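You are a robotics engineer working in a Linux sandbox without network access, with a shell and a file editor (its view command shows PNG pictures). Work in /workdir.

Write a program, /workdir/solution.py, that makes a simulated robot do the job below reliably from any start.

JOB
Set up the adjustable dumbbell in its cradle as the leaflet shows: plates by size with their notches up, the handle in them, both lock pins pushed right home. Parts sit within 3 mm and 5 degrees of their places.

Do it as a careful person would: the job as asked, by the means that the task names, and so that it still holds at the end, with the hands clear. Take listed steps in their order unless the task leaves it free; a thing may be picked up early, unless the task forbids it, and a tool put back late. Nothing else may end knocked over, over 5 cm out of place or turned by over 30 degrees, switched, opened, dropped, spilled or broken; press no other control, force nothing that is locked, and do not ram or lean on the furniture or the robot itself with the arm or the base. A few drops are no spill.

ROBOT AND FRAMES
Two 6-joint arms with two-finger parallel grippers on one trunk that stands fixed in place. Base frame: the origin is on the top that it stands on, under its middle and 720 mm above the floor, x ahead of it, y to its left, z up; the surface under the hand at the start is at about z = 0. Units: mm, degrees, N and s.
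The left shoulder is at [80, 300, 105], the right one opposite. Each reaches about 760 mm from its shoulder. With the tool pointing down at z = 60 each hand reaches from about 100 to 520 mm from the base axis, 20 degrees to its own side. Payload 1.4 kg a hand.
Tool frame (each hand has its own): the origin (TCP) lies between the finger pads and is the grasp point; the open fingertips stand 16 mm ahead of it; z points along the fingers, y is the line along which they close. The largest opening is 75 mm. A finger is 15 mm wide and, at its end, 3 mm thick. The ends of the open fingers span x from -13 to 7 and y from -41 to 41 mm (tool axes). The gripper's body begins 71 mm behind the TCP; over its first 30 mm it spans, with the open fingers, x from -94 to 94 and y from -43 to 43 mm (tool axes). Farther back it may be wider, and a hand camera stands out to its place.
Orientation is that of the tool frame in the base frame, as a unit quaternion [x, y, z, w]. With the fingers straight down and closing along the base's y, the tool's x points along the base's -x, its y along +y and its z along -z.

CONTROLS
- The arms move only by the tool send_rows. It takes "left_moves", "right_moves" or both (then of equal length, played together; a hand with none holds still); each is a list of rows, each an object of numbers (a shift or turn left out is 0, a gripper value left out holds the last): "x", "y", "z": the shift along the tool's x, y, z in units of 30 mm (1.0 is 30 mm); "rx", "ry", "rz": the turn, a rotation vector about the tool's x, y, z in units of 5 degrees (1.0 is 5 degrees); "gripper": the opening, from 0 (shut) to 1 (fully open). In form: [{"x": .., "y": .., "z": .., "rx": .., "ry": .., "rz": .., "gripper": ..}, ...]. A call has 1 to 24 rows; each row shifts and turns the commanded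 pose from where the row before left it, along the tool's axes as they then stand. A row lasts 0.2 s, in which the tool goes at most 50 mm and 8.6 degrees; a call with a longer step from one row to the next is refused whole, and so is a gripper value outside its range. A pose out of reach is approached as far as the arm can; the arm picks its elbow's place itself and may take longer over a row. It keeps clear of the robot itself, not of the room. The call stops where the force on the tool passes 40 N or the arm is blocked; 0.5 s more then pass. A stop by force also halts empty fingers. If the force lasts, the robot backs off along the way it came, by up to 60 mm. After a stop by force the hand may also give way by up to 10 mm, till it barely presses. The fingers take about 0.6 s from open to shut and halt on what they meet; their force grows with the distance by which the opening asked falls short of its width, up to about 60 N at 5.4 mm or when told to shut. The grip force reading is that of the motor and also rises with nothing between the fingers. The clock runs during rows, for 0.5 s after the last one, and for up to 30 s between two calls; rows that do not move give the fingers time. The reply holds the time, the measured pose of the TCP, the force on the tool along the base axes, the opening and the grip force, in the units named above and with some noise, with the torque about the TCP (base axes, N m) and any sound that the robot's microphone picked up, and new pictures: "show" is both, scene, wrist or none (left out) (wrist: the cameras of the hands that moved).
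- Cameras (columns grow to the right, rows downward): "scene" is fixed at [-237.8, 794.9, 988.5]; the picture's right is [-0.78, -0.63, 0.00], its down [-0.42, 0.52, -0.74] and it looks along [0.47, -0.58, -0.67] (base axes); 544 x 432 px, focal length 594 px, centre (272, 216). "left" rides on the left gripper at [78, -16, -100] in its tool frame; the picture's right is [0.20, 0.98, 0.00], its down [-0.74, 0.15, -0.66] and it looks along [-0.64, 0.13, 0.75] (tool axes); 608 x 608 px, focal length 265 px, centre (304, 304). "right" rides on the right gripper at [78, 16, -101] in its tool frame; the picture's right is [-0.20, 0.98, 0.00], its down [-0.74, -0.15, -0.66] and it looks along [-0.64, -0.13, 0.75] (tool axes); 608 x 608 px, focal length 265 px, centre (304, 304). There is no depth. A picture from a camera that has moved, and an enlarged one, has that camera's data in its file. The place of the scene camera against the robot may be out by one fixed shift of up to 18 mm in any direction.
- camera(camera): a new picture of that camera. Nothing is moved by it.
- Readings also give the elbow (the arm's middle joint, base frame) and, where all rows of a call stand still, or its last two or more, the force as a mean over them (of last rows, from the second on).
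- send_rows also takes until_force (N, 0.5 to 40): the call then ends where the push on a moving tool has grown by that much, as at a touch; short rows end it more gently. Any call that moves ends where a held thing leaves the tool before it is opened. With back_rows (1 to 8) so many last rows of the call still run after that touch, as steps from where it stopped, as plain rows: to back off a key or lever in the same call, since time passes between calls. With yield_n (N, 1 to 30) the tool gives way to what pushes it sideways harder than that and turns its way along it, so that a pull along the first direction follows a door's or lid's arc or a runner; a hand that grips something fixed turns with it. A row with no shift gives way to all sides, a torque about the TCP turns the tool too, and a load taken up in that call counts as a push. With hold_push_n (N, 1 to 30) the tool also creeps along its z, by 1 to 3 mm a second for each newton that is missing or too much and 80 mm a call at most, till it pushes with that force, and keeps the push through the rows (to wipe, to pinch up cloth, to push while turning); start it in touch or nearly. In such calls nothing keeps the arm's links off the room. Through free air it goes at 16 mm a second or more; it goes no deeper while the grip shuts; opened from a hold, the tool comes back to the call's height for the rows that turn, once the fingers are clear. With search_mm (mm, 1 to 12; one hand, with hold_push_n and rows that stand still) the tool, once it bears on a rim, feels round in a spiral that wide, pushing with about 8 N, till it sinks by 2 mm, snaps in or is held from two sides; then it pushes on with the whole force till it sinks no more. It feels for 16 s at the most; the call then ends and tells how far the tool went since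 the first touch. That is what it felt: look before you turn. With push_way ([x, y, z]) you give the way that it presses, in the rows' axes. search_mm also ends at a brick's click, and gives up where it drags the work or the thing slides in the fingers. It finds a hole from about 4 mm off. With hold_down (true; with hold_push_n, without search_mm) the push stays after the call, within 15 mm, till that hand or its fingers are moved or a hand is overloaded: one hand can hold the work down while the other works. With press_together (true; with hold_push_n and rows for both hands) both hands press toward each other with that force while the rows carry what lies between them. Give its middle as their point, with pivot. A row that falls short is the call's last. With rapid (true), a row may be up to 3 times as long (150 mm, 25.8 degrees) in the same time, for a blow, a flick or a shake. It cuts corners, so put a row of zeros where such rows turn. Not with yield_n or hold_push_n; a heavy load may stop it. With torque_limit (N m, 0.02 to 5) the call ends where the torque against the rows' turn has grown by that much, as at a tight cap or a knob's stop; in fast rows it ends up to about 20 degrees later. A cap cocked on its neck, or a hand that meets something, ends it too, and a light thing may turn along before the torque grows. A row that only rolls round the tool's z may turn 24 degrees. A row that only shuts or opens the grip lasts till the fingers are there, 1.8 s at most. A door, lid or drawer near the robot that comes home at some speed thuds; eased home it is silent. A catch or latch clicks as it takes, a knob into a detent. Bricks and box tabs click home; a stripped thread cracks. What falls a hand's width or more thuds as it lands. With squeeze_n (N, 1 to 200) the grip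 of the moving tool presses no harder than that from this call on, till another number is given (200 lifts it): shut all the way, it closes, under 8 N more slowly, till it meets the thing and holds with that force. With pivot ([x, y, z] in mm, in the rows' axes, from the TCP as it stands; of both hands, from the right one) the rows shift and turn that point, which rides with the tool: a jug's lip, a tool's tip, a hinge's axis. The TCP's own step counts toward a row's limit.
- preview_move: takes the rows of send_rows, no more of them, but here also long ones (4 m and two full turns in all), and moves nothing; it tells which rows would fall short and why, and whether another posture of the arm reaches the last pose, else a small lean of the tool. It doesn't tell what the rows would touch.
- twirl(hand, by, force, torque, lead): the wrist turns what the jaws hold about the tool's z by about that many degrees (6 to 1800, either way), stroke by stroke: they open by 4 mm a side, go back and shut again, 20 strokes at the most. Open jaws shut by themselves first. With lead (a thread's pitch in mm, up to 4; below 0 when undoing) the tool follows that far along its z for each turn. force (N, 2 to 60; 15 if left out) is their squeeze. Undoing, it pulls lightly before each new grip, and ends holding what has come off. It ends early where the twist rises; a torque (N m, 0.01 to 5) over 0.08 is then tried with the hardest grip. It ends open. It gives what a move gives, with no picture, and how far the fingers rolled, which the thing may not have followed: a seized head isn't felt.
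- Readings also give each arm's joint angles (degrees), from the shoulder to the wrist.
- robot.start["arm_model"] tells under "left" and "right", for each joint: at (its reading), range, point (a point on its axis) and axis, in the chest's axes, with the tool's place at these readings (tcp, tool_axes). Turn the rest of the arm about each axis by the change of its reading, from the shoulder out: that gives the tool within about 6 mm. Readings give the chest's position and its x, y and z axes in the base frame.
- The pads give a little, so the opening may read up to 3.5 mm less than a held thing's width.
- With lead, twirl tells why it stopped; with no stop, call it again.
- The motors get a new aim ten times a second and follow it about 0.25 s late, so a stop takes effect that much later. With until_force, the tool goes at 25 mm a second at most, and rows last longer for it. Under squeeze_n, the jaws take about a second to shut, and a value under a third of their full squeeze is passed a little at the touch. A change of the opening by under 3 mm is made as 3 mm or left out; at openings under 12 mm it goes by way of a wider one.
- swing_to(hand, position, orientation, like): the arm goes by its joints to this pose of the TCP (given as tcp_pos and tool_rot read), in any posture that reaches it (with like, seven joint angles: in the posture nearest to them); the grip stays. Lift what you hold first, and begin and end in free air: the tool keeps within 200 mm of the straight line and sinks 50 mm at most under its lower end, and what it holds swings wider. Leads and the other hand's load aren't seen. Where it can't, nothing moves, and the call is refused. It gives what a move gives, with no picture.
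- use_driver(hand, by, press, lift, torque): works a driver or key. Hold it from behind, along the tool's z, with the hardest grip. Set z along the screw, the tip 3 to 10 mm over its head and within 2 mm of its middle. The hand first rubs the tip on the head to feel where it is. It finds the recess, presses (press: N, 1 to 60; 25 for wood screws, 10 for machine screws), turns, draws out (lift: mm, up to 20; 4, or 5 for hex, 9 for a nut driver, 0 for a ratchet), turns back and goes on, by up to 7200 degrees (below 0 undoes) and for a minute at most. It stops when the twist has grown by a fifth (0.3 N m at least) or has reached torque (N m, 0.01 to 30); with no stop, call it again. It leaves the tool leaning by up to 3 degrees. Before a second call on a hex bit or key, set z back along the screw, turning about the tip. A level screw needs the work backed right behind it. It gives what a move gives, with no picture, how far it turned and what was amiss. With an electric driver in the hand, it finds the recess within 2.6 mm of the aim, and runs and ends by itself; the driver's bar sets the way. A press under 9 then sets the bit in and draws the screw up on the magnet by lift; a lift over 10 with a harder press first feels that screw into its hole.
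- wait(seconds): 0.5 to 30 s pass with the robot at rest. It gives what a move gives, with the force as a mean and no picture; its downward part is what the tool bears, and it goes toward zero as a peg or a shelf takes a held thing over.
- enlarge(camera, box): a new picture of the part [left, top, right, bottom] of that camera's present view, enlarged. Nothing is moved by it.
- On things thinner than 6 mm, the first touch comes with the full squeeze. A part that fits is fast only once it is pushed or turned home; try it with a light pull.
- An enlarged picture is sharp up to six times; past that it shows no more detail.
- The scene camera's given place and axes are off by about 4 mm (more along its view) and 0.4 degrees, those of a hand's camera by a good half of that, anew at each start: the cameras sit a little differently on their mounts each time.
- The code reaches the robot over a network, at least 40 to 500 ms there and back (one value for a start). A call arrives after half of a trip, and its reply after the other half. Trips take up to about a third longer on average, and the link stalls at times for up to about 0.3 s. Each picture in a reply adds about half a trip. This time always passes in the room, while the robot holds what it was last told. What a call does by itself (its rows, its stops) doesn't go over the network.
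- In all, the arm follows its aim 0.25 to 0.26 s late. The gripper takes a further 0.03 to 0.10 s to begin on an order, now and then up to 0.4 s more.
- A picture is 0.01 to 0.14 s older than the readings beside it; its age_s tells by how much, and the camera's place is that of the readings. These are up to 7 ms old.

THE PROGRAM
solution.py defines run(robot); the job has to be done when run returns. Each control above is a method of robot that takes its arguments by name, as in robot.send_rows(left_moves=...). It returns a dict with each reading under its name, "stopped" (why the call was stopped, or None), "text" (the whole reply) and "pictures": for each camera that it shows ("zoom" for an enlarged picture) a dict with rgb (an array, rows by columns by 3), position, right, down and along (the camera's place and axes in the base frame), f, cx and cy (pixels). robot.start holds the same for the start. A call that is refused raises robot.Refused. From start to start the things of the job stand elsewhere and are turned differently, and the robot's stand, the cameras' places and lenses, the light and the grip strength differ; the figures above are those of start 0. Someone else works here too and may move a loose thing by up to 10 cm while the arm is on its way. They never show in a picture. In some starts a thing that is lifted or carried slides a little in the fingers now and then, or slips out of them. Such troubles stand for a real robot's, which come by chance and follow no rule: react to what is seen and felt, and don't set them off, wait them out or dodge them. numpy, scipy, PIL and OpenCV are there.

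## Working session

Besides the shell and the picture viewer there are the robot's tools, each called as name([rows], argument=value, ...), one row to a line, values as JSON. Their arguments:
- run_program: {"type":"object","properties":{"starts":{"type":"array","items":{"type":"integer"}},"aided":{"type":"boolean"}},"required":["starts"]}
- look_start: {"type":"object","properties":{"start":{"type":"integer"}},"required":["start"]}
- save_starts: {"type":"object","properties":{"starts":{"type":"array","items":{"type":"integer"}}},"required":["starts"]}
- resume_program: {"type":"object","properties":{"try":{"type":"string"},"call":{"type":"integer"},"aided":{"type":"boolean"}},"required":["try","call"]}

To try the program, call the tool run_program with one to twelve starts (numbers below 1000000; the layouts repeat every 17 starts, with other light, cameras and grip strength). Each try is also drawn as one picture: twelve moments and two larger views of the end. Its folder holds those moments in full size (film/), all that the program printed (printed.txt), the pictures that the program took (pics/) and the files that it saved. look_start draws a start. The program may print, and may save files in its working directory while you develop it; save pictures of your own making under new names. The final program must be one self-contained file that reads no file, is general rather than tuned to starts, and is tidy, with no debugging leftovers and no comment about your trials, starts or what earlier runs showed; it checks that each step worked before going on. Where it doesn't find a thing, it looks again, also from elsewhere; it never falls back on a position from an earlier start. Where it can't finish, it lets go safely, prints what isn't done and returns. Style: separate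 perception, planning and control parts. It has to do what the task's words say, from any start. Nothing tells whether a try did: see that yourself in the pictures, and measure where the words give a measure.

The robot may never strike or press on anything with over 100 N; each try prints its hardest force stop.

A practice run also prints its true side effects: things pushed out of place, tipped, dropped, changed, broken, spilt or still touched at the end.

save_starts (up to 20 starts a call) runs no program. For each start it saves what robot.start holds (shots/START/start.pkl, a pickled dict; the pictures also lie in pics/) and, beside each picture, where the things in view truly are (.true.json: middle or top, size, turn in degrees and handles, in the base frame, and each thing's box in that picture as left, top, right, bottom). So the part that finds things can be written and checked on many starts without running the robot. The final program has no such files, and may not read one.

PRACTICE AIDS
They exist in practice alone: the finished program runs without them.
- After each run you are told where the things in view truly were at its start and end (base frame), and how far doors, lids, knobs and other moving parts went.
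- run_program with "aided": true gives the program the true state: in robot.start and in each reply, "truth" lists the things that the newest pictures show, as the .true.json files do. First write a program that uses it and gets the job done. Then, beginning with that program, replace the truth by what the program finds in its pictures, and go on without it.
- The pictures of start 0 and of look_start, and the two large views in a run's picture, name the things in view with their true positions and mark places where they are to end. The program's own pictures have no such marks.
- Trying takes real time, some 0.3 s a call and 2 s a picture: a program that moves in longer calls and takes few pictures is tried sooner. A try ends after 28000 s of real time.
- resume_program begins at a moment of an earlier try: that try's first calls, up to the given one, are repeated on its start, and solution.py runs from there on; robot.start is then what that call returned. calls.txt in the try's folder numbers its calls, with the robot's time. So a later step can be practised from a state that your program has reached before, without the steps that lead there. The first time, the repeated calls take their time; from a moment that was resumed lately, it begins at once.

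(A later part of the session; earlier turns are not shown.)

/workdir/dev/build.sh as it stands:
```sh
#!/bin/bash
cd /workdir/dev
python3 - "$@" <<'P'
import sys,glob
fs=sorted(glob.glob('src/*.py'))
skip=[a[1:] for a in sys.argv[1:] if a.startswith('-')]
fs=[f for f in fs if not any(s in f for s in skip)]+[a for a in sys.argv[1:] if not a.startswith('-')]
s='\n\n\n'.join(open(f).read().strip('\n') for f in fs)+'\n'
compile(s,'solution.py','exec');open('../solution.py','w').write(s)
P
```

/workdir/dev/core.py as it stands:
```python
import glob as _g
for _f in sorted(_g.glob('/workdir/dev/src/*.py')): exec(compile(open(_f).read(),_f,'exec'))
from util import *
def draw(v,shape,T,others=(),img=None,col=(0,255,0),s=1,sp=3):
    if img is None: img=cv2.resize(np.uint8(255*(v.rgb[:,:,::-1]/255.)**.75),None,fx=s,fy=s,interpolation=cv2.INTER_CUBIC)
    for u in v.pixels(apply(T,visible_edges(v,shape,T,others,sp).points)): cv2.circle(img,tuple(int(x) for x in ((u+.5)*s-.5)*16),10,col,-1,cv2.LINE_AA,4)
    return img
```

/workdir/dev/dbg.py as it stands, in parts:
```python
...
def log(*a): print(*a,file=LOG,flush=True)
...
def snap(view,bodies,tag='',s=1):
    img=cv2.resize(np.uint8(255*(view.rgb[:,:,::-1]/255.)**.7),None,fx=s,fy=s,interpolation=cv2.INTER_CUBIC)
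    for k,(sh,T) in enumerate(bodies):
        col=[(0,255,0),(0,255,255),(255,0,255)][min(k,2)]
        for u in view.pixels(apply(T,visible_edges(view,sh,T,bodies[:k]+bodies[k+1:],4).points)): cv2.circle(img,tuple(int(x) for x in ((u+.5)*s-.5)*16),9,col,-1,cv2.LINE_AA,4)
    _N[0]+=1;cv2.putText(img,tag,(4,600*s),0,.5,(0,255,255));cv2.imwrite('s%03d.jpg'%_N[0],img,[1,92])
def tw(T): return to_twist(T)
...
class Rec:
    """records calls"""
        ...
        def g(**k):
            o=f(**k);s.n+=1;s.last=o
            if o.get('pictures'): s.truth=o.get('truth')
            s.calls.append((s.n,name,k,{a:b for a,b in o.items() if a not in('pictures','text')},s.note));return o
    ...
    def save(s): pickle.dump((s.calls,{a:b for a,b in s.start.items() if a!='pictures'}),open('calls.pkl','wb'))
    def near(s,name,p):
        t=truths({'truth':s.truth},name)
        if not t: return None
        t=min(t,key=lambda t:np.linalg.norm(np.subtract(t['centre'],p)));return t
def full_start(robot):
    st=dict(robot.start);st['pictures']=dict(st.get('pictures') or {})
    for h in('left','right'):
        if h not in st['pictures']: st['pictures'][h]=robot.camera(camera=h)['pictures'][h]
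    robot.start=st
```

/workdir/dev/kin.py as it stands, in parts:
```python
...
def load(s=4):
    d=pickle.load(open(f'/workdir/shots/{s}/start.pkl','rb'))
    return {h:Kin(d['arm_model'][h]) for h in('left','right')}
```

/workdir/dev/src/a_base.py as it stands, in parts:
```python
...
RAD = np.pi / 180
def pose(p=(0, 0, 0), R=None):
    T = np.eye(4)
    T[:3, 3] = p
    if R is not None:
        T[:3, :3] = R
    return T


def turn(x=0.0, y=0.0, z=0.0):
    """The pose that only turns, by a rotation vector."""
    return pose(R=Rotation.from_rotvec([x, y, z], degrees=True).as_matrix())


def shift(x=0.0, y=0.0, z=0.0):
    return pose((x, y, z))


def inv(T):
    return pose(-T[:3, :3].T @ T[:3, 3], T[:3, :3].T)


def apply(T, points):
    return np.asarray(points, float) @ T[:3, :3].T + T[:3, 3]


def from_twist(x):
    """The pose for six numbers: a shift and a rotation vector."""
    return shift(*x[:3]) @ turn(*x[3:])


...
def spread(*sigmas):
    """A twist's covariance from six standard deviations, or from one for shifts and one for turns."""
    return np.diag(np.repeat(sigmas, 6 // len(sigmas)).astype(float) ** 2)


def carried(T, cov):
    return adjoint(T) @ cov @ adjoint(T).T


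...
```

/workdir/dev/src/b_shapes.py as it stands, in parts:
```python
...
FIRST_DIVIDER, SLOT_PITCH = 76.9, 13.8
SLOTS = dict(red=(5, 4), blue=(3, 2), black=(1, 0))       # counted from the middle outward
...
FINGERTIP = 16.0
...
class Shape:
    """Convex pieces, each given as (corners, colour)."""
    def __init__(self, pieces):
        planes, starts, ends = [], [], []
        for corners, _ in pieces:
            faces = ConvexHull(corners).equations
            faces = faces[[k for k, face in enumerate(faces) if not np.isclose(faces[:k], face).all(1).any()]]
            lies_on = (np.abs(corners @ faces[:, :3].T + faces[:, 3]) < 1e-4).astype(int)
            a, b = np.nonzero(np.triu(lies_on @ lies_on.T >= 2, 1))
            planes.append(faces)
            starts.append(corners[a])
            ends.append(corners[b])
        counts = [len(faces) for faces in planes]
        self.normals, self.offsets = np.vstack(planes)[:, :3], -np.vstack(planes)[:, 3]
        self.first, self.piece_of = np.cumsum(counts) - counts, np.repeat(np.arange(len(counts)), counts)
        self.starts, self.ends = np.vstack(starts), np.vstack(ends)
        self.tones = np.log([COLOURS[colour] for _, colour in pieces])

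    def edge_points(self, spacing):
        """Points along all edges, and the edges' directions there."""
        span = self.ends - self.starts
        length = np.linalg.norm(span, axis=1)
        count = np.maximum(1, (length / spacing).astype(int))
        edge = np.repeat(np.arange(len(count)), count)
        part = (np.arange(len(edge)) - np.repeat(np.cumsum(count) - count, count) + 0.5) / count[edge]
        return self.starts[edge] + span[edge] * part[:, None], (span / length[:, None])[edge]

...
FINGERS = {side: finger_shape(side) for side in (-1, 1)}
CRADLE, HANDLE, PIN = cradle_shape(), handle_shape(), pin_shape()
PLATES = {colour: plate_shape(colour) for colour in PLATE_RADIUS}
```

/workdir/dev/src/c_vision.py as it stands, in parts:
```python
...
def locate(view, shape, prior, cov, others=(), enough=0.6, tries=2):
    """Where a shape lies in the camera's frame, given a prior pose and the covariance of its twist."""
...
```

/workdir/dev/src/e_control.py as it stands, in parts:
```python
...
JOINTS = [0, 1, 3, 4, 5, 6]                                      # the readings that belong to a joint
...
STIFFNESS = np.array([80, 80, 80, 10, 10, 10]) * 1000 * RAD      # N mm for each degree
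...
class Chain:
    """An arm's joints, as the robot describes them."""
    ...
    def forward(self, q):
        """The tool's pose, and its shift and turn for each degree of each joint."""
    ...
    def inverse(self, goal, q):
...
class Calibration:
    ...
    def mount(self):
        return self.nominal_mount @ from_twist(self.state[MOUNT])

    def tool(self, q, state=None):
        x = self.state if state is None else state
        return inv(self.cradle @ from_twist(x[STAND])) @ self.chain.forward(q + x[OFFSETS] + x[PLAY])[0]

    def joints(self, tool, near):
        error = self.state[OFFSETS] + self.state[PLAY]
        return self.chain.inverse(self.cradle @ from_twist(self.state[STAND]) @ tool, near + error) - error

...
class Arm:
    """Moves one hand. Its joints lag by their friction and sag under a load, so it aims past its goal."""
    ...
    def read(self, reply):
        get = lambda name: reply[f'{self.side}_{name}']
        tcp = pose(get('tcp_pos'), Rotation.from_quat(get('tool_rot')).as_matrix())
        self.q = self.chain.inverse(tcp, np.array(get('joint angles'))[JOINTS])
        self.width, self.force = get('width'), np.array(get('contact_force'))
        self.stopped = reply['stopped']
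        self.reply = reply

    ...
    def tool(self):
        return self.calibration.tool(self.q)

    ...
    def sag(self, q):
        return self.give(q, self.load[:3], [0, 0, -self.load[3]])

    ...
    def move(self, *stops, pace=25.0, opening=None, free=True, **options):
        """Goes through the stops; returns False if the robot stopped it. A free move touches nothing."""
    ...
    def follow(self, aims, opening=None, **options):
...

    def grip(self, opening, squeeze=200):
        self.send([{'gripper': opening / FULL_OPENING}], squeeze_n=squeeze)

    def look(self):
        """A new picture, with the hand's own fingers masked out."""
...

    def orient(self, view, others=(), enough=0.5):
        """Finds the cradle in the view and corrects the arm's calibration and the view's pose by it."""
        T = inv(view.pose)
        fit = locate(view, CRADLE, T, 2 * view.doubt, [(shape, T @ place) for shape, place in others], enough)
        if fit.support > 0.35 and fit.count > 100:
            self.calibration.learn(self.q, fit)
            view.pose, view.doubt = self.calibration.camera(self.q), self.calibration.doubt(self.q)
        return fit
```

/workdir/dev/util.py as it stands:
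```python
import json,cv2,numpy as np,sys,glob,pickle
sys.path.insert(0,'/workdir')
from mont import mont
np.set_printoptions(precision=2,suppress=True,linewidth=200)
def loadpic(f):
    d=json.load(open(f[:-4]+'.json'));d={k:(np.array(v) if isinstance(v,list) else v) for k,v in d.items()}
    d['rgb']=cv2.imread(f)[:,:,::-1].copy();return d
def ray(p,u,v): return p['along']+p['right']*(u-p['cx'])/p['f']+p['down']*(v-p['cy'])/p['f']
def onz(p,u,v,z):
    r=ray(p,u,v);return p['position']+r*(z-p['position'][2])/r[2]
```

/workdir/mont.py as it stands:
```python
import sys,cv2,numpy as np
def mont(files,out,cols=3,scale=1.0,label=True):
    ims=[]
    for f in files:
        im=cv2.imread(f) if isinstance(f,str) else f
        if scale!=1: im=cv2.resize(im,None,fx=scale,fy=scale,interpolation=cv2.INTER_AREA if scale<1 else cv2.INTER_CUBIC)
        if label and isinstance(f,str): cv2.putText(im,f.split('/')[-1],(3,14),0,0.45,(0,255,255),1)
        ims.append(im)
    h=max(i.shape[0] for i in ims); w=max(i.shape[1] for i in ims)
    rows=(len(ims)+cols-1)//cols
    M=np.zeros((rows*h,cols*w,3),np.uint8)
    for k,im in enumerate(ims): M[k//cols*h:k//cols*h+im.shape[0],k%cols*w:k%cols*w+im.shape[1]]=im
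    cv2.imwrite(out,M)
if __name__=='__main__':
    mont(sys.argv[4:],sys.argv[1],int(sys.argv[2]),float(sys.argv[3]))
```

View /workdir/runs/009_start4/film.png

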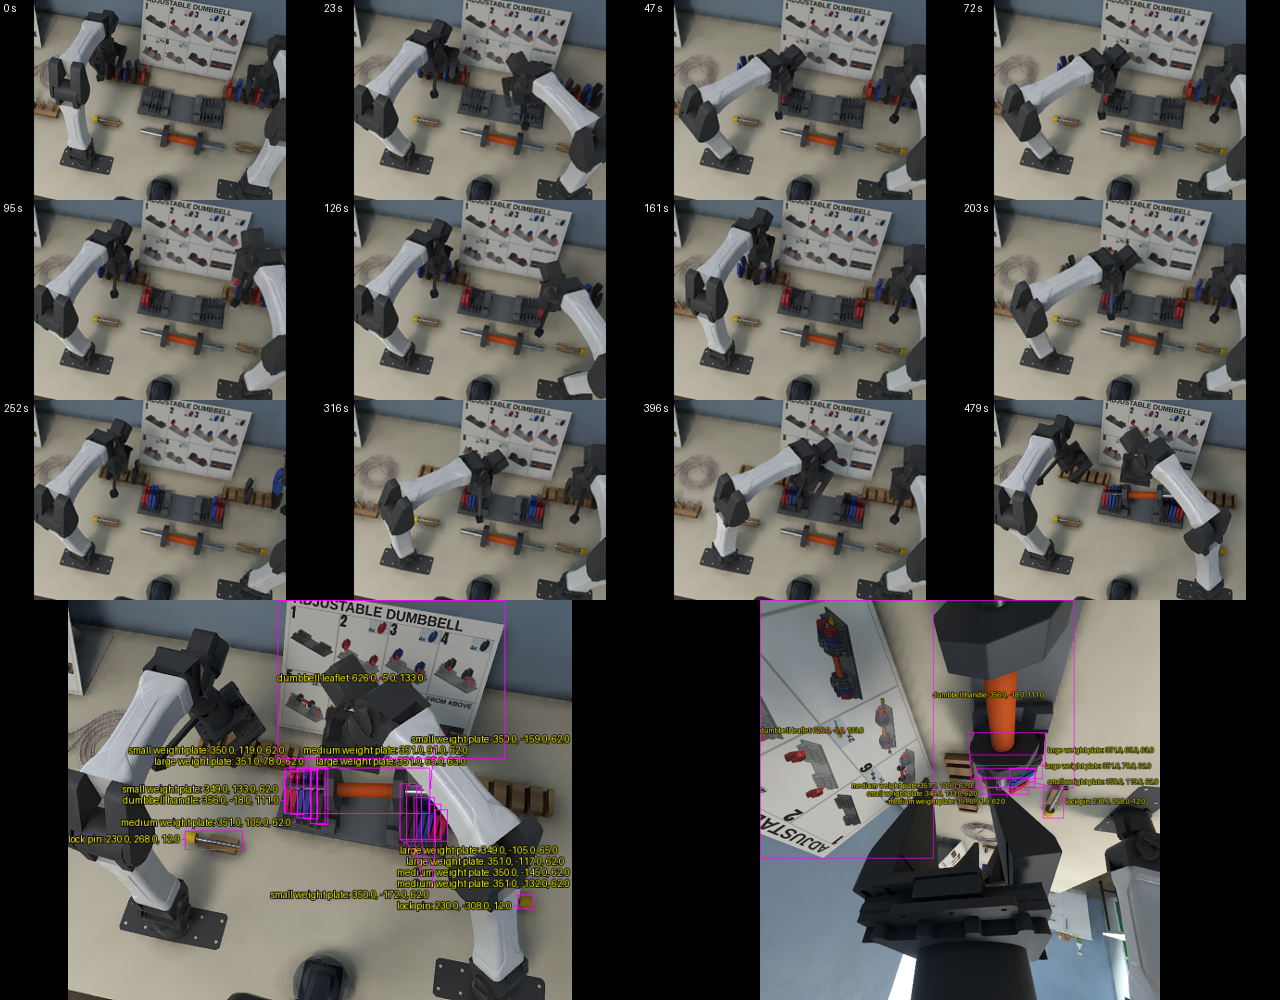

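```bash
cd /workdir/runs/009_start4; python3 - <<'E'
import pickle
c,st=pickle.load(open('calls.pkl','rb'))
for x in c:
    o=x[3]
    if o.get('stopped') or x[0] in(22,39,40,41): print(x[0],x[1],str(x[2])[:100],o.get('stopped'),o.get('right_contact_force'),o.get('right_width'),o.get('right_gripper_force'),[k for k in o if 'sound' in k])
print(c[39][3]);print(c[41][3].keys())
E
```

```text
22 send_rows {'right_moves': [{'gripper': 0.0}], 'squeeze_n': 200} None [-2.3, -1.9, 2.2] 27.2 55.9 []
39 send_rows {'right_moves': [{'x': -0.2380013958956809, 'y': -0.3396804792450572, 'z': -1.270702559059887, 'rx': None [-10.5, -4.9, 27.2] 26.9 56.2 []
40 send_rows {'right_moves': [{'gripper': 0.6}], 'squeeze_n': 200} stopped in row 1 (right hand): the force on the tool passed its limit at 80 N (the readings are from after the stop); the commanded pose is now the measured one [-0.2, -0.1, -0.1] 45.0 0.1 []
41 send_rows {'right_moves': [{'x': -0.3567614350881089, 'y': -0.6939961323988711, 'z': -1.0418059661925387, 'rx' None [-1.6, -1.4, -1.3] 45.0 0.2 []
{'stopped': 'stopped in row 1 (right hand): the force on the tool passed its limit at 80 N (the readings are from after the stop); the commanded pose is now the measured one', 'time': 475.9, 'left_tcp_pos': [366.2, 260.5, 158.2], 'left_tool_rot': [0.389, 0.904, -0.108, 0.141], 'left_contact_force': [0.8, -0.2, -0.3], 'left_mean force': [0.02, -0.45, 0.31], 'left_wrist_torque': [-0.04, 0.01, 0.03], 'left_width': 75.0, 'left_gripper_force': 0.1, 'left_joint angles': [3.5, 4.9, 0.0, 91.2, 72.4, 72.9, -41.4], 'left_elbow': [103.0, 297.2, 368.1], 'right_tcp_pos': [366.7, -25.7, 74.3], 'right_tool_rot': [0.738, -0.665, 0.011, -0.113], 'right_contact_force': [-0.2, -0.1, -0.1], 'right_mean force': [-6.85, -2.72, 18.49], 'right_wrist_torque':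 [0.02, -0.02, 0.0], 'right_width': 45.0, 'right_gripper_force': 0.1, 'right_joint angles': [46.8, 25.4, 0.0, 85.0, 56.6, 91.0, -49.2], 'right_elbow': [151.1, -203.0, 343.0], "right joints allow a turn about the tool's z of": [170.0, -70.0], 'chest position': [0.2, -0.1, 104.9], 'chest axes': [[1.0, 0.0, 0.0], [0.0, 1.0, 0.0], [0.0, 0.0, 1.0]], 'stops so far': '1, the hardest at 80 N', 'stopped in row 1 (right hand)': 'the force on the tool passed its limit at 80 N (the readings are from after the stop); the commanded pose is now the measured one', 'truth': [{'name': 'large weight plate', 'centre': [350.0, 65.0, 62.0], 'size': [10.0, 104.0, 104.0], 'yaw': -90.0, 'tilt': 1, 'foot_top_z': [10.0, 114.0]}, {'name': 'large weight plate', 'centre': [350.0, 78.0, 62.0], 'size': [10.0, 104.0, 104.0], 'yaw': -90.0, 'tilt': 0, 'foot_top_z': [10.0, 114.0]}, {'name': 'medium weight plate', 'centre': [351.0, 91.0, 62.0], 'size': [10.0, 92.0, 92.0], 'yaw': -90.0, 'tilt': 0, 'foot_top_z': [16.0, 108.0]}, {'name': 'medium weight plate', 'centre': [351.0, 105.0, 62.0], 'size': [10.0, 92.0, 92.0], 'yaw': -90.0, 'tilt': 0, 'foot_top_z': [16.0, 108.0]}, {'name': 'small weight plate', 'centre': [350.0, 133.0, 62.0], 'size': [10.0, 80.0, 80.0], 'yaw': -90.0, 'tilt': 0, 'foot_top_z': [22.0, 102.0]}, {'name': 'small weight plate', 'centre': [351.0, 119.0, 62.0], 'size': [10.0, 80.0, 80.0], 'yaw': -90.0, 'tilt': 0, 'foot_top_z': [22.0, 102.0]}, {'name': 'lock pin', 'centre': [230.0, 268.0, 12.0], 'size': [24.0, 24.0, 118.0], 'yaw': -1.0, 'tilt': 90, 'foot_top_z': [0.0, 24.0]}, {'name': 'large weight plate', 'centre': [349.0, -105.0, 66.0], 'size': [10.0, 104.0, 104.0], 'yaw': -90.0, 'tilt': 14, 'foot_top_z': [3.0, 128.0]}, {'name': 'large weight plate', 'centre': [351.0, -117.0, 62.0], 'size': [10.0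, 104.0, 104.0], 'yaw': -90.0, 'tilt': 0, 'foot_top_z': [10.0, 114.0]}, {'name': 'medium weight plate', 'centre': [350.0, -145.0, 62.0], 'size': [10.0, 92.0, 92.0], 'yaw': -90.0, 'tilt': 0, 'foot_top_z': [16.0, 108.0]}, {'name': 'medium weight plate', 'centre': [351.0, -132.0, 62.0], 'size': [10.0, 92.0, 92.0], 'yaw': -90.0, 'tilt': 0, 'foot_top_z': [16.0, 108.0]}, {'name': 'small weight plate', 'centre': [350.0, -172.0, 62.0], 'size': [10.0, 80.0, 80.0], 'yaw': -90.0, 'tilt': 0, 'foot_top_z': [22.0, 102.0]}, {'name': 'small weight plate', 'centre': [350.0, -159.0, 62.0], 'size': [10.0, 80.0, 80.0], 'yaw': -90.0, 'tilt': 0, 'foot_top_z': [22.0, 102.0]}, {'name': 'lock pin', 'centre': [230.0, -308.0, 12.0], 'size': [24.0, 24.0, 118.0], 'yaw': -179.0, 'tilt': 90, 'foot_top_z': [0.0, 24.0]}, {'name': 'dumbbell handle', 'centre': [351.0, -18.0, 109.0], 'size': [324.0, 80.0, 80.0], 'yaw': -90.0, 'tilt': 14, 'foot_top_z': [29.0, 188.0]}, {'name': 'dumbbell leaflet', 'centre': [626.0, -5.0, 133.0], 'size': [420.0, 193.0, 265.0], 'yaw': -92.0, 'tilt': 0, 'foot_top_z': [0.0, 265.0]}]}
dict_keys(['stopped', 'taken', 'truth'])
```

```bash
cd /workdir/dev; python3 - <<'E'
s=open('src/b_shapes.py').read()
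s=s.replace('''        planes, starts, ends = [], [], []
        for corners, _ in pieces:''','''        self.pieces = pieces
        planes, starts, ends = [], [], []
        for corners, _ in pieces:''')
s=s.replace('''    def edge_points(''','''    def joined(self, other, T):
        """This shape with another one fixed to it at pose T."""
        return Shape(self.pieces + [(apply(T, corners), colour) for corners, colour in other.pieces])

    def edge_points(''')
open('src/b_shapes.py','w').write(s)
s=open('src/e_control.py').read()
s=s.replace("def orient(self, view, others=(), enough=0.5):","def orient(self, view, cradle, others=(), enough=0.45):").replace("locate(view, CRADLE, T,","locate(view, cradle, T,").replace("fit.support > 0.35","fit.support > 0.3")
s=s.replace('''    def grip(self''','''    def relax(self):
        """Takes back the push that the arm has built up against whatever it touches."""
        rest = self.q + self.bias - self.sag(self.q)
        self.follow([(self.aim + rest) / 2, rest, rest])

    def grip(self''')
open('src/e_control.py','w').write(s)
E
cat > common.py <<'E'
DOWN=pose(R=np.diag([-1.,1,-1]))
def hand(p,yaw=0,pitch=0,tilt=0): return shift(*p)@turn(y=-tilt)@turn(z=yaw)@turn(y=-pitch)@DOWN@shift(z=-FINGERTIP)
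def run(r):
    global robot
    robot=Rec(r)
    try: main()
    finally: robot.save()
def go(a,*s,**k):
    robot.note=('move',a.side,a.load.copy())
    ok=a.move(*s,**k);g=s[-1];robot.calls[-1]+=(dict(aim=a.aim.copy(),q=a.q.copy(),goal=a.calibration.joints(g,a.q),free=k.get('free',True)),)
    log('   go',robot.n,'err',np.r_[a.tool[:3,3]-g[:3,3],tw(a.tool@inv(g))[3:]].round(1),'q',a.q.round(),'c-q',(a.aim-a.q).round(1),'F',a.force,a.stopped or '')
    return ok
def tr(T,name='plate'):
    t=robot.near(name,(C@T)[:3,3]);return t and (np.subtract(t['centre'],C[:3,3]),t['yaw'],t['tilt'])
def loaded():
    FULL=CRADLE
    for c in SLOTS:
        for k in SLOTS[c]:
            for e in(1,-1): FULL=FULL.joined(PLATES[c],shift(0,e*(FIRST_DIVIDER+SLOT_PITCH*(k+.5)),62))
    return FULL
def keep(arms,f='state.pkl'): pickle.dump({e:(a.calibration.state,a.calibration.cov,a.calibration.nominal_mount,a.calibration.cradle,a.aim,a.bias) for e,a in arms.items()},open(f,'wb'))
def restore(arms,f):
    for e,x in pickle.load(open(f,'rb')).items():
        a=arms[e];c=a.calibration;c.state,c.cov,c.nominal_mount,c.cradle,a.aim,a.bias=x
E
cat > e6.py <<'E'
def main():
    global C
    full_start(robot)
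    y0,hx,hy,hyaw=-20,202,-42,-2
    C=shift(350,y0,0)
    arms={1:Arm(robot,'left'),-1:Arm(robot,'right')};FULL=loaded()
    for e,a in arms.items():
        a.calibration.cradle=C;a.calibration.cov[12,12]=a.calibration.cov[13,13]=25;a.calibration.cov[17,17]=1
        for g in[hand((20,e*130,150),0,20),hand((-20,e*60,140),-20*e,15),hand((0,e*110,150),-80*e,20)]:
            go(a,g,opening=75);v=a.look();F=a.orient(v,FULL);log('cradle',round(F.support,2),F.count)
        log(a.calibration.state)
        if e==1: go(a,hand((-10,215,235),-90,35))
    a=arms[-1];cal=a.calibration;o=arms[1]
    P=shift(hx-350,hy-y0,40)@turn(z=hyaw)
    G=shift(z=0)@turn(y=-14)@turn(z=90)@turn(y=-8)@DOWN@shift(z=-3)
    go(a,shift(z=100)@P@G,opening=60)
    for dz in(50,0):
        v=a.look();F=a.orient(v,FULL,[(HANDLE,P)]);T=inv(v.pose)
        f=locate(v,HANDLE,T@P,carried(inv(P),v.doubt)+spread(3,3,.5,.3,.5,2),[],.5);P=v.pose@f.pose
        log(' handle',robot.n,'%.2f %.2f'%(F.support,f.support),f.count,tw(P),tr(P,'dumbbell handle'))
        go(a,shift(z=dz)@P@G,pace=12)
    a.grip(0);H=inv(a.tool)@P;log('w',a.width)
    a.load=np.r_[H[:3,3],6.5]
    go(a,shift(z=130)@P@G,pace=12)
    S=shift(0,0,62)
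    def held(sp,tag):
        nonlocal H
        v=a.look();F=a.orient(v,FULL,[(HANDLE,a.tool@H)],enough=0);T=inv(v.pose)
        f=locate(v,HANDLE,inv(cal.mount)@H,sp,[(FULL,T)],enough=.45)
        H=cal.mount@f.pose;W=a.tool@H
        log(' held',robot.n,tag,'%.2f %.2f'%(F.support,f.support),F.count,f.count,'inhand',tw(inv(H)@inv(G)),'off',tw(inv(S)@W),tr(W,'dumbbell handle'),'w',a.width)
        if tag in('over','dz40'):snap(v,[(FULL,F.pose),(HANDLE,f.pose)],str(robot.n))
        v=o.look();fing=[(s,a.tool@shift(y=k*a.width/2)) for k,s in FINGERS.items()];F=o.orient(v,FULL,[(HANDLE,W)]+fing);T=inv(v.pose)
        f=locate(v,HANDLE,T@W,spread(2,2,1.5,.7,1,.7),[(FULL,T)]+[(s,T@p) for s,p in fing],enough=.45);W2=v.pose@f.pose
        log(' obsv',robot.n,tag,'%.2f %.2f'%(F.support,f.support),F.count,f.count,'sd',np.sqrt(np.diag(f.cov)),'off',tw(inv(S)@W2))
        if tag in('over','dz40','dz0'):snap(v,[(FULL,F.pose),(HANDLE,f.pose)],str(robot.n))
        return inv(a.tool)@W2
    held(spread(2,2,2,3,3,2),'lift')
    go(a,shift(0,0,105)@S@inv(H),pace=15)
    H2=held(spread(1,1,1,3,1,1),'over')
    for dz in (98,70,66,40,30,0):
        go(a,shift(0,0,dz)@S@inv(H2),pace=5,free=dz>60)
        H2=held(spread(1,1,1,3,1,1),'dz%d'%dz)
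    a.load[3]=0;a.relax();a.grip(45)
    go(a,shift(z=110)@a.tool,pace=15)
    v=a.look();F=a.orient(v,FULL,[(HANDLE,S)]);T=inv(v.pose)
    f=locate(v,HANDLE,T@S,spread(2,1,3,1,3,1),[(FULL,T)],.5);W=v.pose@f.pose;snap(v,[(FULL,F.pose),(HANDLE,f.pose)])
    log(' end',robot.n,'%.2f %.2f'%(F.support,f.support),tw(inv(S)@W),tr(W,'dumbbell handle'))
    go(a,hand((-40,-260,170),90,25));keep(arms)
E
./build.sh dbg.py common.py e6.py
```

```text
(no output)
```

resume_program(try="008_start4", call=234, aided=true)

```text
start 4: the program ran to its end; ended at 476 s after 50 calls; force stops 0; side effects: none; picture: runs/010_start4/film.png
truly, at the start (base frame, mm): large weight plate middle [455.0, 312.0, 57.0], turned -90.0 degrees; large weight plate middle [455.0, 198.0, 57.0], turned -90.0 degrees; medium weight plate middle [455.0, 350.0, 51.0], turned -90.0 degrees; medium weight plate middle [455.0, 236.0, 51.0], turned -90.0 degrees; small weight plate middle [455.0, 160.0, 45.0], turned -90.0 degrees; small weight plate middle [455.0, 274.0, 45.0], turned -90.0 degrees; lock pin middle [230.0, 268.0, 12.0], turned -1.0 degrees; large weight plate middle [455.0, -390.0, 57.0], turned -90.0 degrees; large weight plate middle [455.0, -276.0, 57.0], turned -90.0 degrees; medium weight plate middle [455.0, -238.0, 51.0], turned -90.0 degrees; medium weight plate middle [455.0, -352.0, 51.0], turned -90.0 degrees; small weight plate middle [455.0, -200.0, 45.0], turned -90.0 degrees; small weight plate middle [455.0, -314.0, 45.0], turned -90.0 degrees; lock pin middle [230.0, -308.0, 12.0], turned -179.0 degrees; dumbbell handle middle [202.0, -42.0, 40.0], turned -92.0 degrees; steel handle weight middle [230.0, 495.0, 50.0], turned -90.0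 degrees
truly, at the end (base frame, mm): large weight plate middle [350.0, 64.0, 62.0], turned -90.0 degrees; large weight plate middle [350.0, 78.0, 62.0], turned -90.0 degrees; medium weight plate middle [350.0, 91.0, 62.0], turned -90.0 degrees; medium weight plate middle [349.0, 105.0, 62.0], turned -90.0 degrees; small weight plate middle [350.0, 133.0, 62.0], turned -90.0 degrees; small weight plate middle [350.0, 119.0, 62.0], turned -90.0 degrees; lock pin middle [230.0, 268.0, 12.0], turned -1.0 degrees; large weight plate middle [351.0, -104.0, 62.0], turned -90.0 degrees; large weight plate middle [351.0, -117.0, 62.0], turned -90.0 degrees; medium weight plate middle [350.0, -145.0, 62.0], turned -90.0 degrees; medium weight plate middle [351.0, -132.0, 62.0], turned -90.0 degrees; small weight plate middle [350.0, -172.0, 62.0], turned -90.0 degrees; small weight plate middle [350.0, -159.0, 62.0], turned -90.0 degrees; lock pin middle [230.0, -308.0, 12.0], turned -179.0 degrees; dumbbell handle middle [350.0, -20.0, 76.0], turned -90.0 degrees; dumbbell leaflet middle [626.0, -5.0, 133.0], turned -92.0 degrees
```

```bash
cd /workdir/runs/010_start4; sed 's/array//g' log.txt | cut -c1-220 | tail -n +12; python3 ../../mont.py ../../pics/m.png 3 1 s*.jpg
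```

```text
cradle 0.55 1731
   go 14 err [ 0.7  0.1 -0.7 -0.3  0.1 -0.1] q [ 27.  10.  85.  75.  73. -56.] c-q [ 0.  -0.1  0.3  0.  -0.3 -0.2] F [-1.6  0.2 -1.1] 
cradle 0.51 1640
[ 0.24 -0.58 -0.21 -1.32  0.8   3.28  2.4  -0.15  0.01  0.07  0.03 -0.08  3.53 -1.3   0.1   0.01  0.05  0.89  0.04 -0.02  0.06  0.04  0.01 -0.06]
   go 16 err [ 0.8 -2.1  0.4  0.2  0.1  0.1] q [ 69.   1. 100.  68.  99. -25.] c-q [ 1.   0.5 -0.3  0.2  1.2  1.3] F [ 0.  -0.2 -0.1] 
 handle 17 0.49 0.54 366 [-147.2   -21.08   39.95    0.01   -0.01   -1.85] (([-148.,  -22.,   40.]), -92.0, 0)
   go 18 err [-0.1 -1.   0.2 -0.1 -0.  -0.1] q [ 69.   3. 110.  57. 100. -25.] c-q [ 0.4  0.5  1.  -0.9  1.   0.2] F [ 1.2 -0.4  0.8] 
 handle 19 0.50 0.52 324 [-146.9   -20.49   40.03    0.09    0.01   -1.92] (([-148.,  -22.,   40.]), -92.0, 0)
   go 20 err [-1.  -0.2 -0.2  0.2  0.1 -0. ] q [ 69.   6. 119.  45.  99. -25.] c-q [ 0.3  0.8  0.7 -0.6  0.1  0.1] F [-0.4  0.9  1.1] 
w 26.9
   go 22 err [ 1.8 -1.   1.1  0.  -0.1  0.2] q [ 68.   3.  91.  75. 100. -26.] c-q [ 0.7 -0.5 -1.5 -0.1  1.7  0.3] F [-1.6 -1.6 -7.6] 
 held 23 lift 0.39 0.56 724 173 inhand [-0.5  -0.14 -2.24  0.19 -1.3   0.22] off [-146.55  -20.02  110.3     0.02    1.28   -1.98] (([-149.,  -20.,  172.]), -92.0, 0) w 26.9
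 obsv 24 lift 0.63 0.59 1765 112 sd [0.89 1.32 0.85 0.36 0.88 0.32] off [-148.5   -20.09  110.22    0.18    1.08   -1.66]
   go 25 err [-1.9  2.8  1.5  0.1  0.2 -0.3] q [ 50.  23.  68.  75.  95. -45.] c-q [ 0.1 -1.5 -0.5 -1.7  1.7 -0.6] F [-0.8 -1.8 -6.7] 
 held 26 over 0.61 0.55 366 182 inhand [-0.46 -0.22 -2.36  0.05 -0.85  0.08] off [ -5.24   5.5  104.64  -0.03  -0.17   0.24] (([ -7.,   5., 167.]), -90.0, 1) w 26.9
 obsv 27 over 0.64 0.64 1178 197 sd [0.45 1.06 0.48 0.27 0.83 0.25] off [ -6.9    3.99 105.01   0.13  -0.37   0.35]
   go 28 err [-1.9 -0.8 -2.3 -0.3  0.2  0.1] q [ 50.  23.  70.  73.  95. -46.] c-q [ 0.  -1.1 -0.6 -1.5  1.7 -0.5] F [-1.4  0.  -5.1] 
 held 29 dz98 0.59 0.56 374 182 inhand [-0.69 -0.18 -2.76 -0.03 -0.7   0.07] off [-1.82  1.81 94.49 -0.36  0.41  0.14] (([ -3.,   1., 157.]), -90.0, 0) w 26.9
 obsv 30 dz98 0.66 0.62 1180 216 sd [0.46 1.08 0.55 0.29 0.85 0.25] off [-3.51  0.2  94.91 -0.21  0.27  0.15]
   go 31 err [-0.2  0.6 -0.9 -0.3  0.4 -0. ] q [ 49.  23.  76.  68.  95. -46.] c-q [ 0.  -3.1  0.5 -2.2  2.2 -0.6] F [ 0.3  2.3 -5.1] 
 held 32 dz70 0.48 0.61 343 174 inhand [-0.87 -0.21 -2.84 -0.06 -0.67  0.03] off [ 0.08  2.6  67.22 -0.6   0.64  0.02] (([ -2.,   2., 130.]), -90.0, 1) w 26.9
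 obsv 33 dz70 0.67 0.57 1120 229 sd [0.44 1.03 0.68 0.39 0.89 0.25] off [-1.98  1.03 67.97 -0.56  0.48 -0.25]
   go 34 err [ 1.2  0.7 -0.8  0.3 -0.2  0.1] q [ 49.  23.  78.  65.  95. -46.] c-q [ 0.1 -2.9  0.  -1.7  1.7 -0.4] F [ 1.5  1.7 -5.1] 
 held 35 dz66 0.53 0.59 327 182 inhand [-1.01 -0.16 -2.84 -0.15 -0.5   0.08] off [ 1.62  2.63 63.74  0.27  0.03  0.39] (([  0.,   2., 127.]), -90.0, 0) w 26.9
 obsv 36 dz66 0.67 0.56 1113 238 sd [0.41 1.05 0.71 0.41 0.89 0.23] off [-0.44  1.1  64.37  0.31 -0.04  0.22]
   go 37 err [ 0.7 -1.1  0.6 -0.1 -0.4 -0.1] q [ 49.  22.  84.  60.  95. -46.] c-q [ 0.1 -1.4 -0.1 -1.6  2.3  0.5] F [ 0.5  1.1 -6. ] 
 held 38 dz40 0.50 0.64 285 149 inhand [-1.46 -0.25 -2.43 -0.1  -0.62 -0.  ] off [ 1.93  0.49 38.78 -0.21 -0.08  0.04] (([  0.,  -1., 103.]), -90.0, 1) w 26.9
 obsv 39 dz40 0.68 0.54 1093 224 sd [0.53 1.05 0.75 0.44 0.88 0.25] off [ 0.03 -1.26 39.33  0.01 -0.14 -0.01]
   go 40 err [ 0.6  1.4  4.   0.4 -0.5  0.2] q [ 50.  22.  85.  58.  95. -46.] c-q [ 0.6 -1.3  0.5 -1.9  1.6  0.6] F [ 0.8  0.5 -4.4] 
 held 41 dz30 0.52 0.59 225 165 inhand [-1.79 -0.13 -2.03 -0.04 -0.65 -0.  ] off [ 1.73  4.48 31.77  0.08 -0.39  0.24] (([ 0.,  1., 97.]), -90.0, 1) w 26.9
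 obsv 42 dz30 0.66 0.49 1070 226 sd [0.52 1.21 0.8  0.47 0.88 0.26] off [ 0.02  1.65 33.36  0.57 -0.42  0.02]
   go 43 err [ 2.7 -0.2 18.3  1.2 -1.5 -0.7] q [ 50.  22.  90.  53.  96. -45.] c-q [ 0.2  0.2  1.5 -3.1  1.7 -0.9] F [-0.8 -1.1  4.2] 
 held 44 dz0 0.44 0.58 204 142 inhand [-2.09 -0.09 -1.51 -2.54 -0.47 -0.37] off [ 2.26  2.85 16.25  3.22 -1.51 -0.01] (([ 0.,  1., 81.]), -90.0, 4) w 26.9
 obsv 45 dz0 0.58 0.45 1225 175 sd [0.64 1.22 0.79 0.48 0.91 0.31] off [ 0.41  0.52 17.19  3.92 -1.58  0.15]
   go 48 err [ 1.  -1.4  1.4 -0.  -0.  -0. ] q [ 50.  24.  61.  79.  96. -46.] c-q [ 0.3  0.1  0.5 -0.2  0.1  0.2] F [-0.8 -2.  -0.8] 
 end 49 0.57 0.36 [ 3.29 -0.66  0.42  0.8  -0.52 -0.45] (([ 0.,  0., 76.]), -90.0, 13)
   go 50 err [ 3.6 30.7 -2.4 -2.2 -1.2 -0.2] q [  4.  -3.  94.  88.  67. -89.] c-q [-8.   1.6 -1.3  5.2 -2.2 -9.2] F [-2.   0.8 -1.9] 
```

View /workdir/pics/m.png

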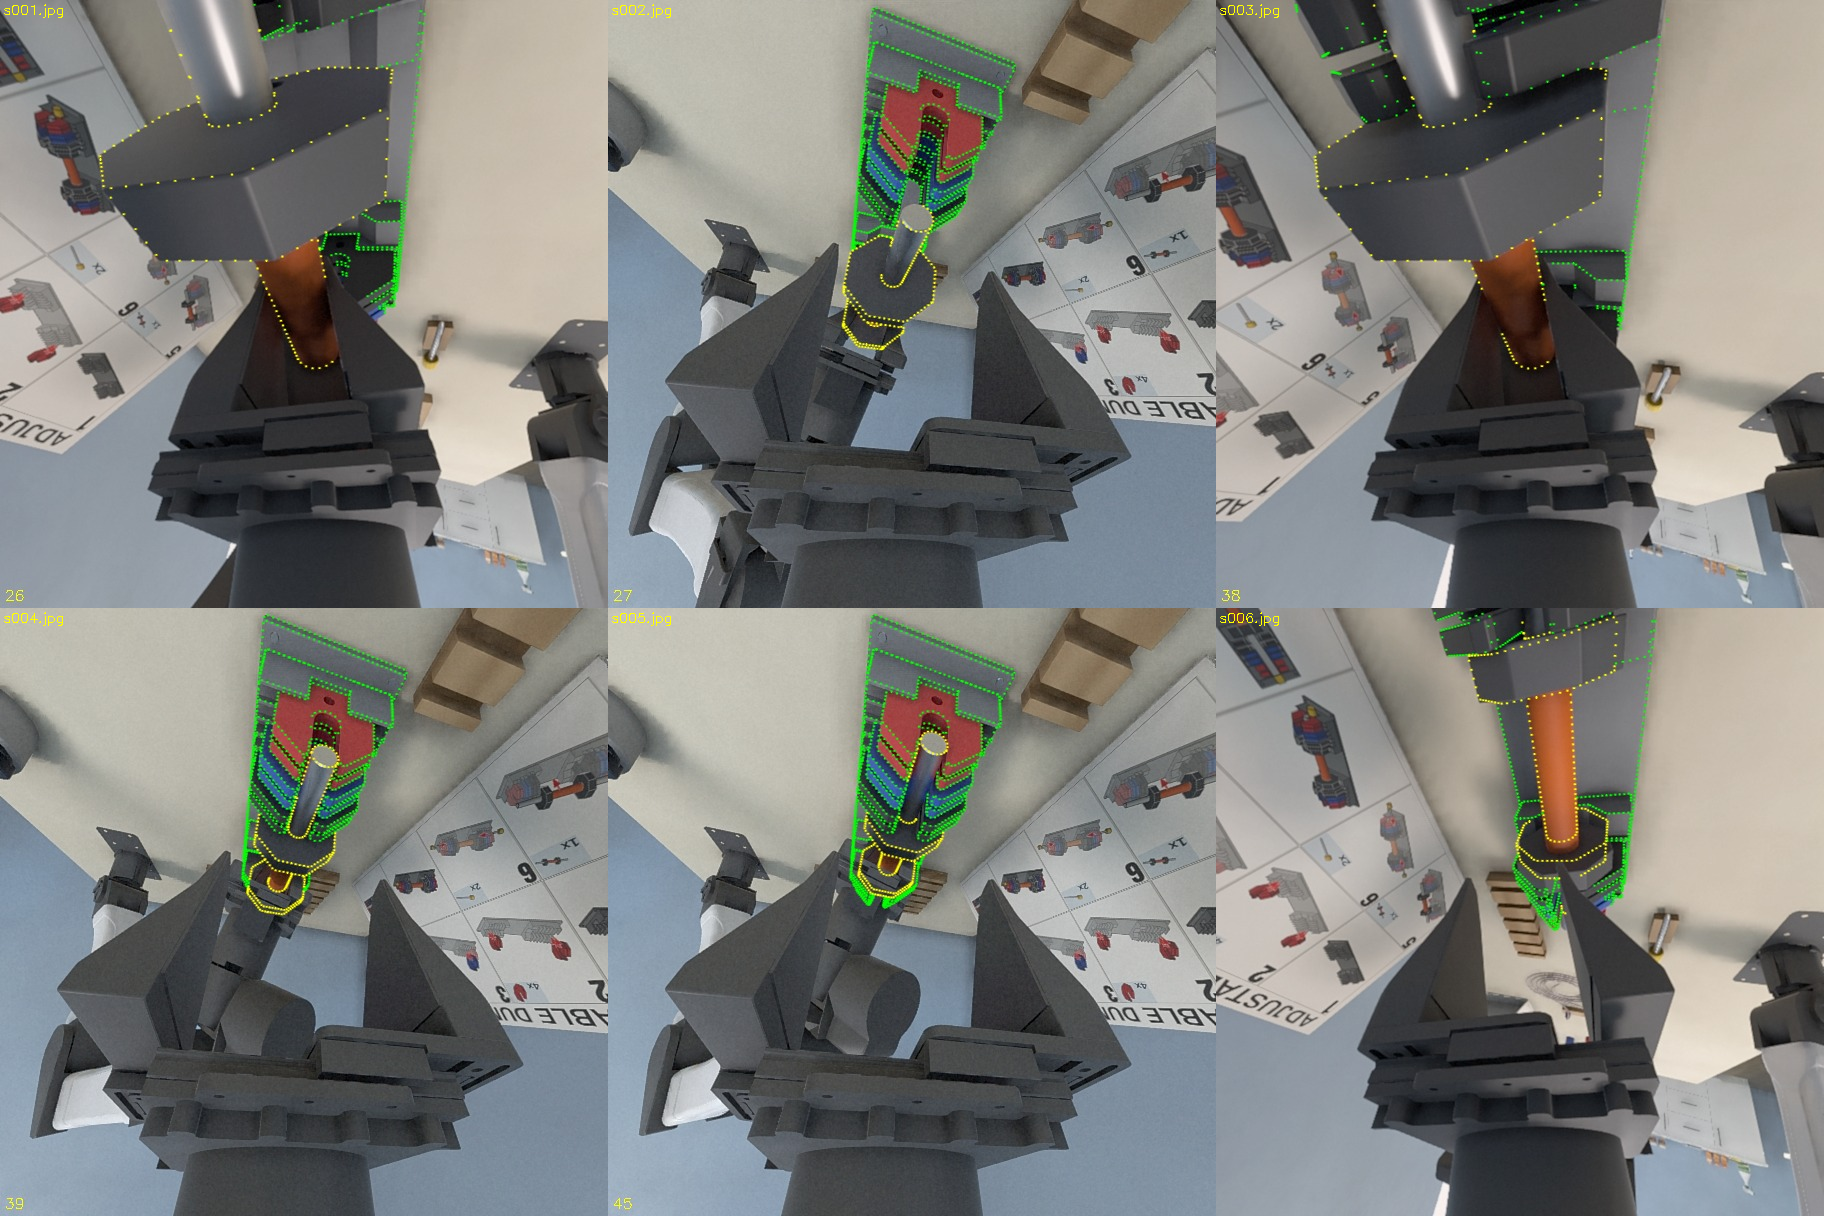

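```bash
cd /workdir/dev; export OMP_NUM_THREADS=1 OPENBLAS_NUM_THREADS=1; cat > an4.py <<'E'
from core import *
def moves(run,h):
    calls,st=pickle.load(open(f'../runs/{run}/calls.pkl','rb'));K=Chain(st['arm_model'][h],shift(z=105));out=[];q=np.array(st[h+'_joint angles'])[JOINTS];aim=q
    for c in calls:
        if c[1]=='send_rows' and h+'_moves' in c[2]:
            q1=K.inverse(pose(c[3][h+'_tcp_pos'],Rotation.from_quat(c[3][h+'_tool_rot']).as_matrix()),np.array(c[3][h+'_joint angles'])[JOINTS])
            if len(c)>5:
                d=c[5];ld=c[4][2];T,r=K.forward(q1);f=np.array([0,0,-ld[3]]);tau=np.r_[f/RAD,np.cross(T[:3,:3]@ld[:3],f)]@r/1000
                rows=c[2][h+'_moves'];C=K.forward(d['aim'])[0]
                for row in rows[:-3:-1]: C=C@inv(from_twist([row['x']*30,row['y']*30,row['z']*30,row['rx']*5,row['ry']*5,row['rz']*5]))
                out.append(dict(n=c[0],q0=q,q=q1,aim=d['aim'],goal=d['goal'],tau=tau,free=d['free'],last=d['aim']-K.inverse(C,d['aim']),rows=len(rows)))
                aim=d['aim']
            q=q1
    return out
if __name__=='__main__':
  for run in sys.argv[1:]:
    for h in('left','right'):
        M=[m for m in moves(run,h) if m['free']];g=lambda k:np.array([m[k] for m in M])
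        dq=g('q')-g('q0');e=g('aim')-g('q');tau=g('tau');last=g('last');res=[]
        for i in range(6):
            m=(np.abs(dq[:,i])>.3)&(np.sign(dq[:,i])==np.sign(last[:,i]))
            A=np.c_[np.ones(m.sum()),np.sign(dq[m,i]),-tau[m,i]];x=np.linalg.lstsq(A,e[m,i],rcond=None)[0];res.append([*x,np.std(e[m,i]-A@x),m.sum(),tau[m,i].std()])
        res=np.array(res).T;print(run,h,'bias',res[0],'delta',res[1],'k',1/res[2]/RAD,'rms',res[3],'tau',res[5])
E
python3 an4.py 008_start4 008_start11; python3 - <<'E'
import sys;sys.path.insert(0,'.')
from an4 import *
M=moves('008_start4','left')
for m in M[4:34]: print(m['n'],m['rows'],'want',(m['goal']-m['q0']).round(1),'miss',m['q']-m['goal'],'c-q+',m['aim']-m['q']+m['tau']/STIFFNESS*1000,m['free'])
E
```

```text
008_start4 left bias [ 0.   -0.21  0.04 -0.1   0.25  0.06] delta [0.36 0.7  0.59 0.49 0.54 0.48] k [  inf 73.03 67.66  7.35  6.86 -2.82] rms [0.13 0.16 0.25 0.25 0.18 0.14] tau [0.   0.65 0.54 0.14 0.03 0.  ]
008_start4 right bias [ 0.06  0.04 -0.14 -0.04  0.07  0.01] delta [0.25 0.6  0.51 0.46 0.4  0.45] k [  inf 54.3  86.48  7.06  7.7   5.49] rms [0.1  0.2  0.23 0.23 0.15 0.18] tau [0.   0.6  0.55 0.14 0.04 0.  ]
008_start11 left bias [-0.05 -0.14  0.11 -0.13  0.02 -0.1 ] delta [0.22 0.83 0.59 0.39 0.35 0.4 ] k [   inf  66.67  71.01  10.54   9.64 205.19] rms [0.1  0.2  0.28 0.24 0.18 0.15] tau [0.   0.78 0.58 0.17 0.07 0.  ]
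008_start11 right bias [-0.16 -0.02  0.03 -0.27 -0.09 -0.16] delta [0.2  0.64 0.49 0.41 0.39 0.29] k [  inf 53.07 93.58  5.41  5.77 -3.46] rms [0.1  0.22 0.28 0.44 0.17 0.13] tau [0.   0.59 0.54 0.1  0.04 0.  ]
8 8 want [-17.7  -5.7  -0.6   3.6 -14.8 -35.2] miss [ 0.11  0.03 -0.13  0.    0.15  0.23] c-q+ [-0.4  -0.86 -0.29  0.34 -0.53 -0.55] True
17 7 want [  8.2  16.9 -18.7   2.6   2.6   7.6] miss [-0.2   0.15 -0.27  0.11 -0.34 -0.08] c-q+ [ 0.45  0.33 -0.09  0.22  0.91  0.52] True
19 7 want [-0.1 -0.9  9.9 -8.9  0.3 -0.3] miss [-0.16  0.16  0.12 -0.08 -0.02 -0.02] c-q+ [-0.05 -1.04  0.9  -0.56  0.83 -0.38] True
21 5 want [-0.2  0.2  3.8 -4.3  0.1 -0.3] miss [ 0.09 -0.25  0.39 -0.13  0.17  0.28] c-q+ [-0.2   0.6   0.52 -0.46  0.65 -0.67] True
23 9 want [  3.1 -10.1 -10.3   9.6   6.4   0.7] miss [ 0.34  0.19  0.14  0.35 -0.13 -0.13] c-q+ [ 0.12 -0.98 -0.73 -0.01  0.85  0.46] True
24 10 want [ 9.  -8.  18.5  1.9 -1.6 11.2] miss [-0.4  -0.11  0.14 -0.15 -0.25 -0.33] c-q+ [ 0.06  0.54  0.4  -0.6   0.02 -0.17] True
26 5 want [ 0.7  0.7  1.4 -1.6  0.1  0.9] miss [ 0.12 -0.03  0.17 -0.14  0.19 -0.02] c-q+ [ 0.38  0.55  0.27 -0.54  0.75  0.62] True
28 4 want [ 0.   0.   0.2 -0.3 -0.3 -0. ] miss [ 0.01  0.22  0.11 -0.02 -0.27  0.04] c-q+ [ 0.41  0.34  0.22 -0.61  0.08  0.42] True
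30 9 want [-0.  -0.1  6.1 -6.3  0.2 -0.1] miss [ 0.09 -0.15 -0.04 -0.08  0.14 -0.17] c-q+ [ 0.23  0.61  0.29 -0.51  0.86 -0.12] False
33 6 want [  0.    0.  -10.1  10.1   0.    0. ] miss [-0.02  0.14 -0.37 -0.23  0.14 -0.07] c-q+ [ 0.2   0.32 -0.63  0.52  0.85 -0.09] True
35 11 want [-29.6  11.  -11.   -3.2 -10.6 -27.6] miss [ 0.13  0.07 -0.15  0.04  0.4   0.31] c-q+ [-0.31  0.34 -0.64  0.38 -0.44 -0.6 ] True
37 7 want [-0.8 -0.4  9.1 -8.6 -0.6 -0.9] miss [ 0.31  0.21 -0.14 -0.21  0.32  0.14] c-q+ [-0.56 -0.69  0.66 -0.3  -0.65 -0.64] True
39 5 want [-0.3  0.4  3.9 -4.1 -0.3 -0.1] miss [-0.03  0.04  0.02  0.01  0.05 -0.39] c-q+ [-0.45  0.35  0.56 -0.4  -0.58 -0.18] True
41 9 want [  1.  -11.9  -9.1   8.6   2.    0.2] miss [-0.26  0.09  0.24  0.11 -0.31  0.33] c-q+ [ 0.4  -1.   -0.94  0.36  0.8   0.24] True
42 14 want [31.3  1.2  7.7  6.4  9.4 29.7] miss [-0.1  -0.03 -0.04  0.27 -0.33 -0.36] c-q+ [-0.14  0.39  0.43 -0.78  0.01 -0.16] True
44 5 want [ 0.1  0.1  2.2 -2.4  0.3  0.8] miss [ 0.18  0.09 -0.35  0.12 -0.12 -0.13] c-q+ [ 0.24  0.32  0.74 -0.83  1.04  0.72] True
46 7 want [-0.1 -0.1  4.4 -4.2 -0.1  0.1] miss [-0.06  0.13  0.33 -0.34 -0.02  0.23] c-q+ [-0.23  0.25  0.26 -0.46 -0.08  0.44] False
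49 6 want [ 0.   0.1 -8.3  8.1  0.   0. ] miss [ 0.06 -0.05  0.13 -0.49  0.02  0.02] c-q+ [-0.3   0.43 -0.78  0.59  0.13  0.21] True
51 8 want [-22.6  -0.6  -0.3  -1.6  -7.5 -21.7] miss [ 0.35 -0.08  0.05 -0.18  0.49  0.33] c-q+ [-0.64  0.46 -0.8   0.35 -0.59 -0.56] True
95 6 want [ -3.2  11.9 -11.7  -0.2  -1.4  -3. ] miss [-0.28 -0.11  0.09 -0.03 -0.2  -0.08] c-q+ [-0.29  0.56 -0.88  0.51 -0.29 -0.38] True
97 6 want [-0.2 -0.3  6.  -5.8  0.  -0.4] miss [-0.07 -0.05  0.22 -0.36  0.25  0.05] c-q+ [-0.32 -0.53  0.15 -0.05  0.42 -0.46] True
99 5 want [ 0.   0.3  3.9 -4.  -0.3 -0.1] miss [ 0.23  0.15 -0.42  0.39  0.03  0.16] c-q+ [-0.11  0.4   0.64 -0.59 -0.55 -0.59] True
101 9 want [  1.8 -10.7 -10.3   9.1   3.5   0.8] miss [-0.08  0.12 -0.42  0.97 -0.42 -0.04] c-q+ [ 0.34 -0.94 -0.35 -0.63  0.96  0.45] True
102 13 want [26.1  1.9  7.7  5.5  6.5 26.1] miss [ 0.09 -0.1   0.79 -0.42 -0.17 -0.04] c-q+ [-0.38  0.54 -0.09 -0.74 -0.   -0.42] True
104 5 want [-0.8 -0.5  2.  -2.2 -0.7 -0.5] miss [ 0.07  0.37 -0.44  0.24  0.09 -0.  ] c-q+ [-0.42 -1.14  0.65 -1.17 -0.17 -0.44] True
106 9 want [-0.1 -0.7  7.6 -7.3 -0.2 -0. ] miss [ 0.    0.1  -0.26  0.14  0.25  0.1 ] c-q+ [-0.4  -1.07  0.76 -1.23 -0.4  -0.54] False
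109 5 want [ 0.   0.2 -5.4  5.2  0.   0. ] miss [-0.02 -0.09  0.12 -0.8  -0.06 -0.19] c-q+ [-0.12  0.42 -0.87  0.61  0.25 -0.25] True
111 14 want [-44.3  10.4 -11.1   0.8 -14.4 -42.5] miss [-0.11 -0.11 -0.18  0.05  0.19 -0.03] c-q+ [-0.29  0.44 -0.65  0.44 -0.32 -0.3 ] True
113 6 want [-0.5 -0.2  6.2 -5.8 -0.4 -0.5] miss [ 0.06 -0.04 -0.09  0.15  0.06  0.14] c-q+ [-0.38  0.46  0.59 -0.6  -0.3  -0.44] True
115 5 want [-0.   0.2  4.3 -4.5 -0.1 -0.1] miss [ 0.08  0.02 -0.05  0.16  0.18  0.02] c-q+ [-0.42  0.41  0.59 -0.7  -0.45 -0.4 ] True/workdir/dev/an4.py:23: RuntimeWarning: divide by zero encountered in divide
  res=np.array(res).T;print(run,h,'bias',res[0],'delta',res[1],'k',1/res[2]/RAD,'rms',res[3],'tau',res[5])
```

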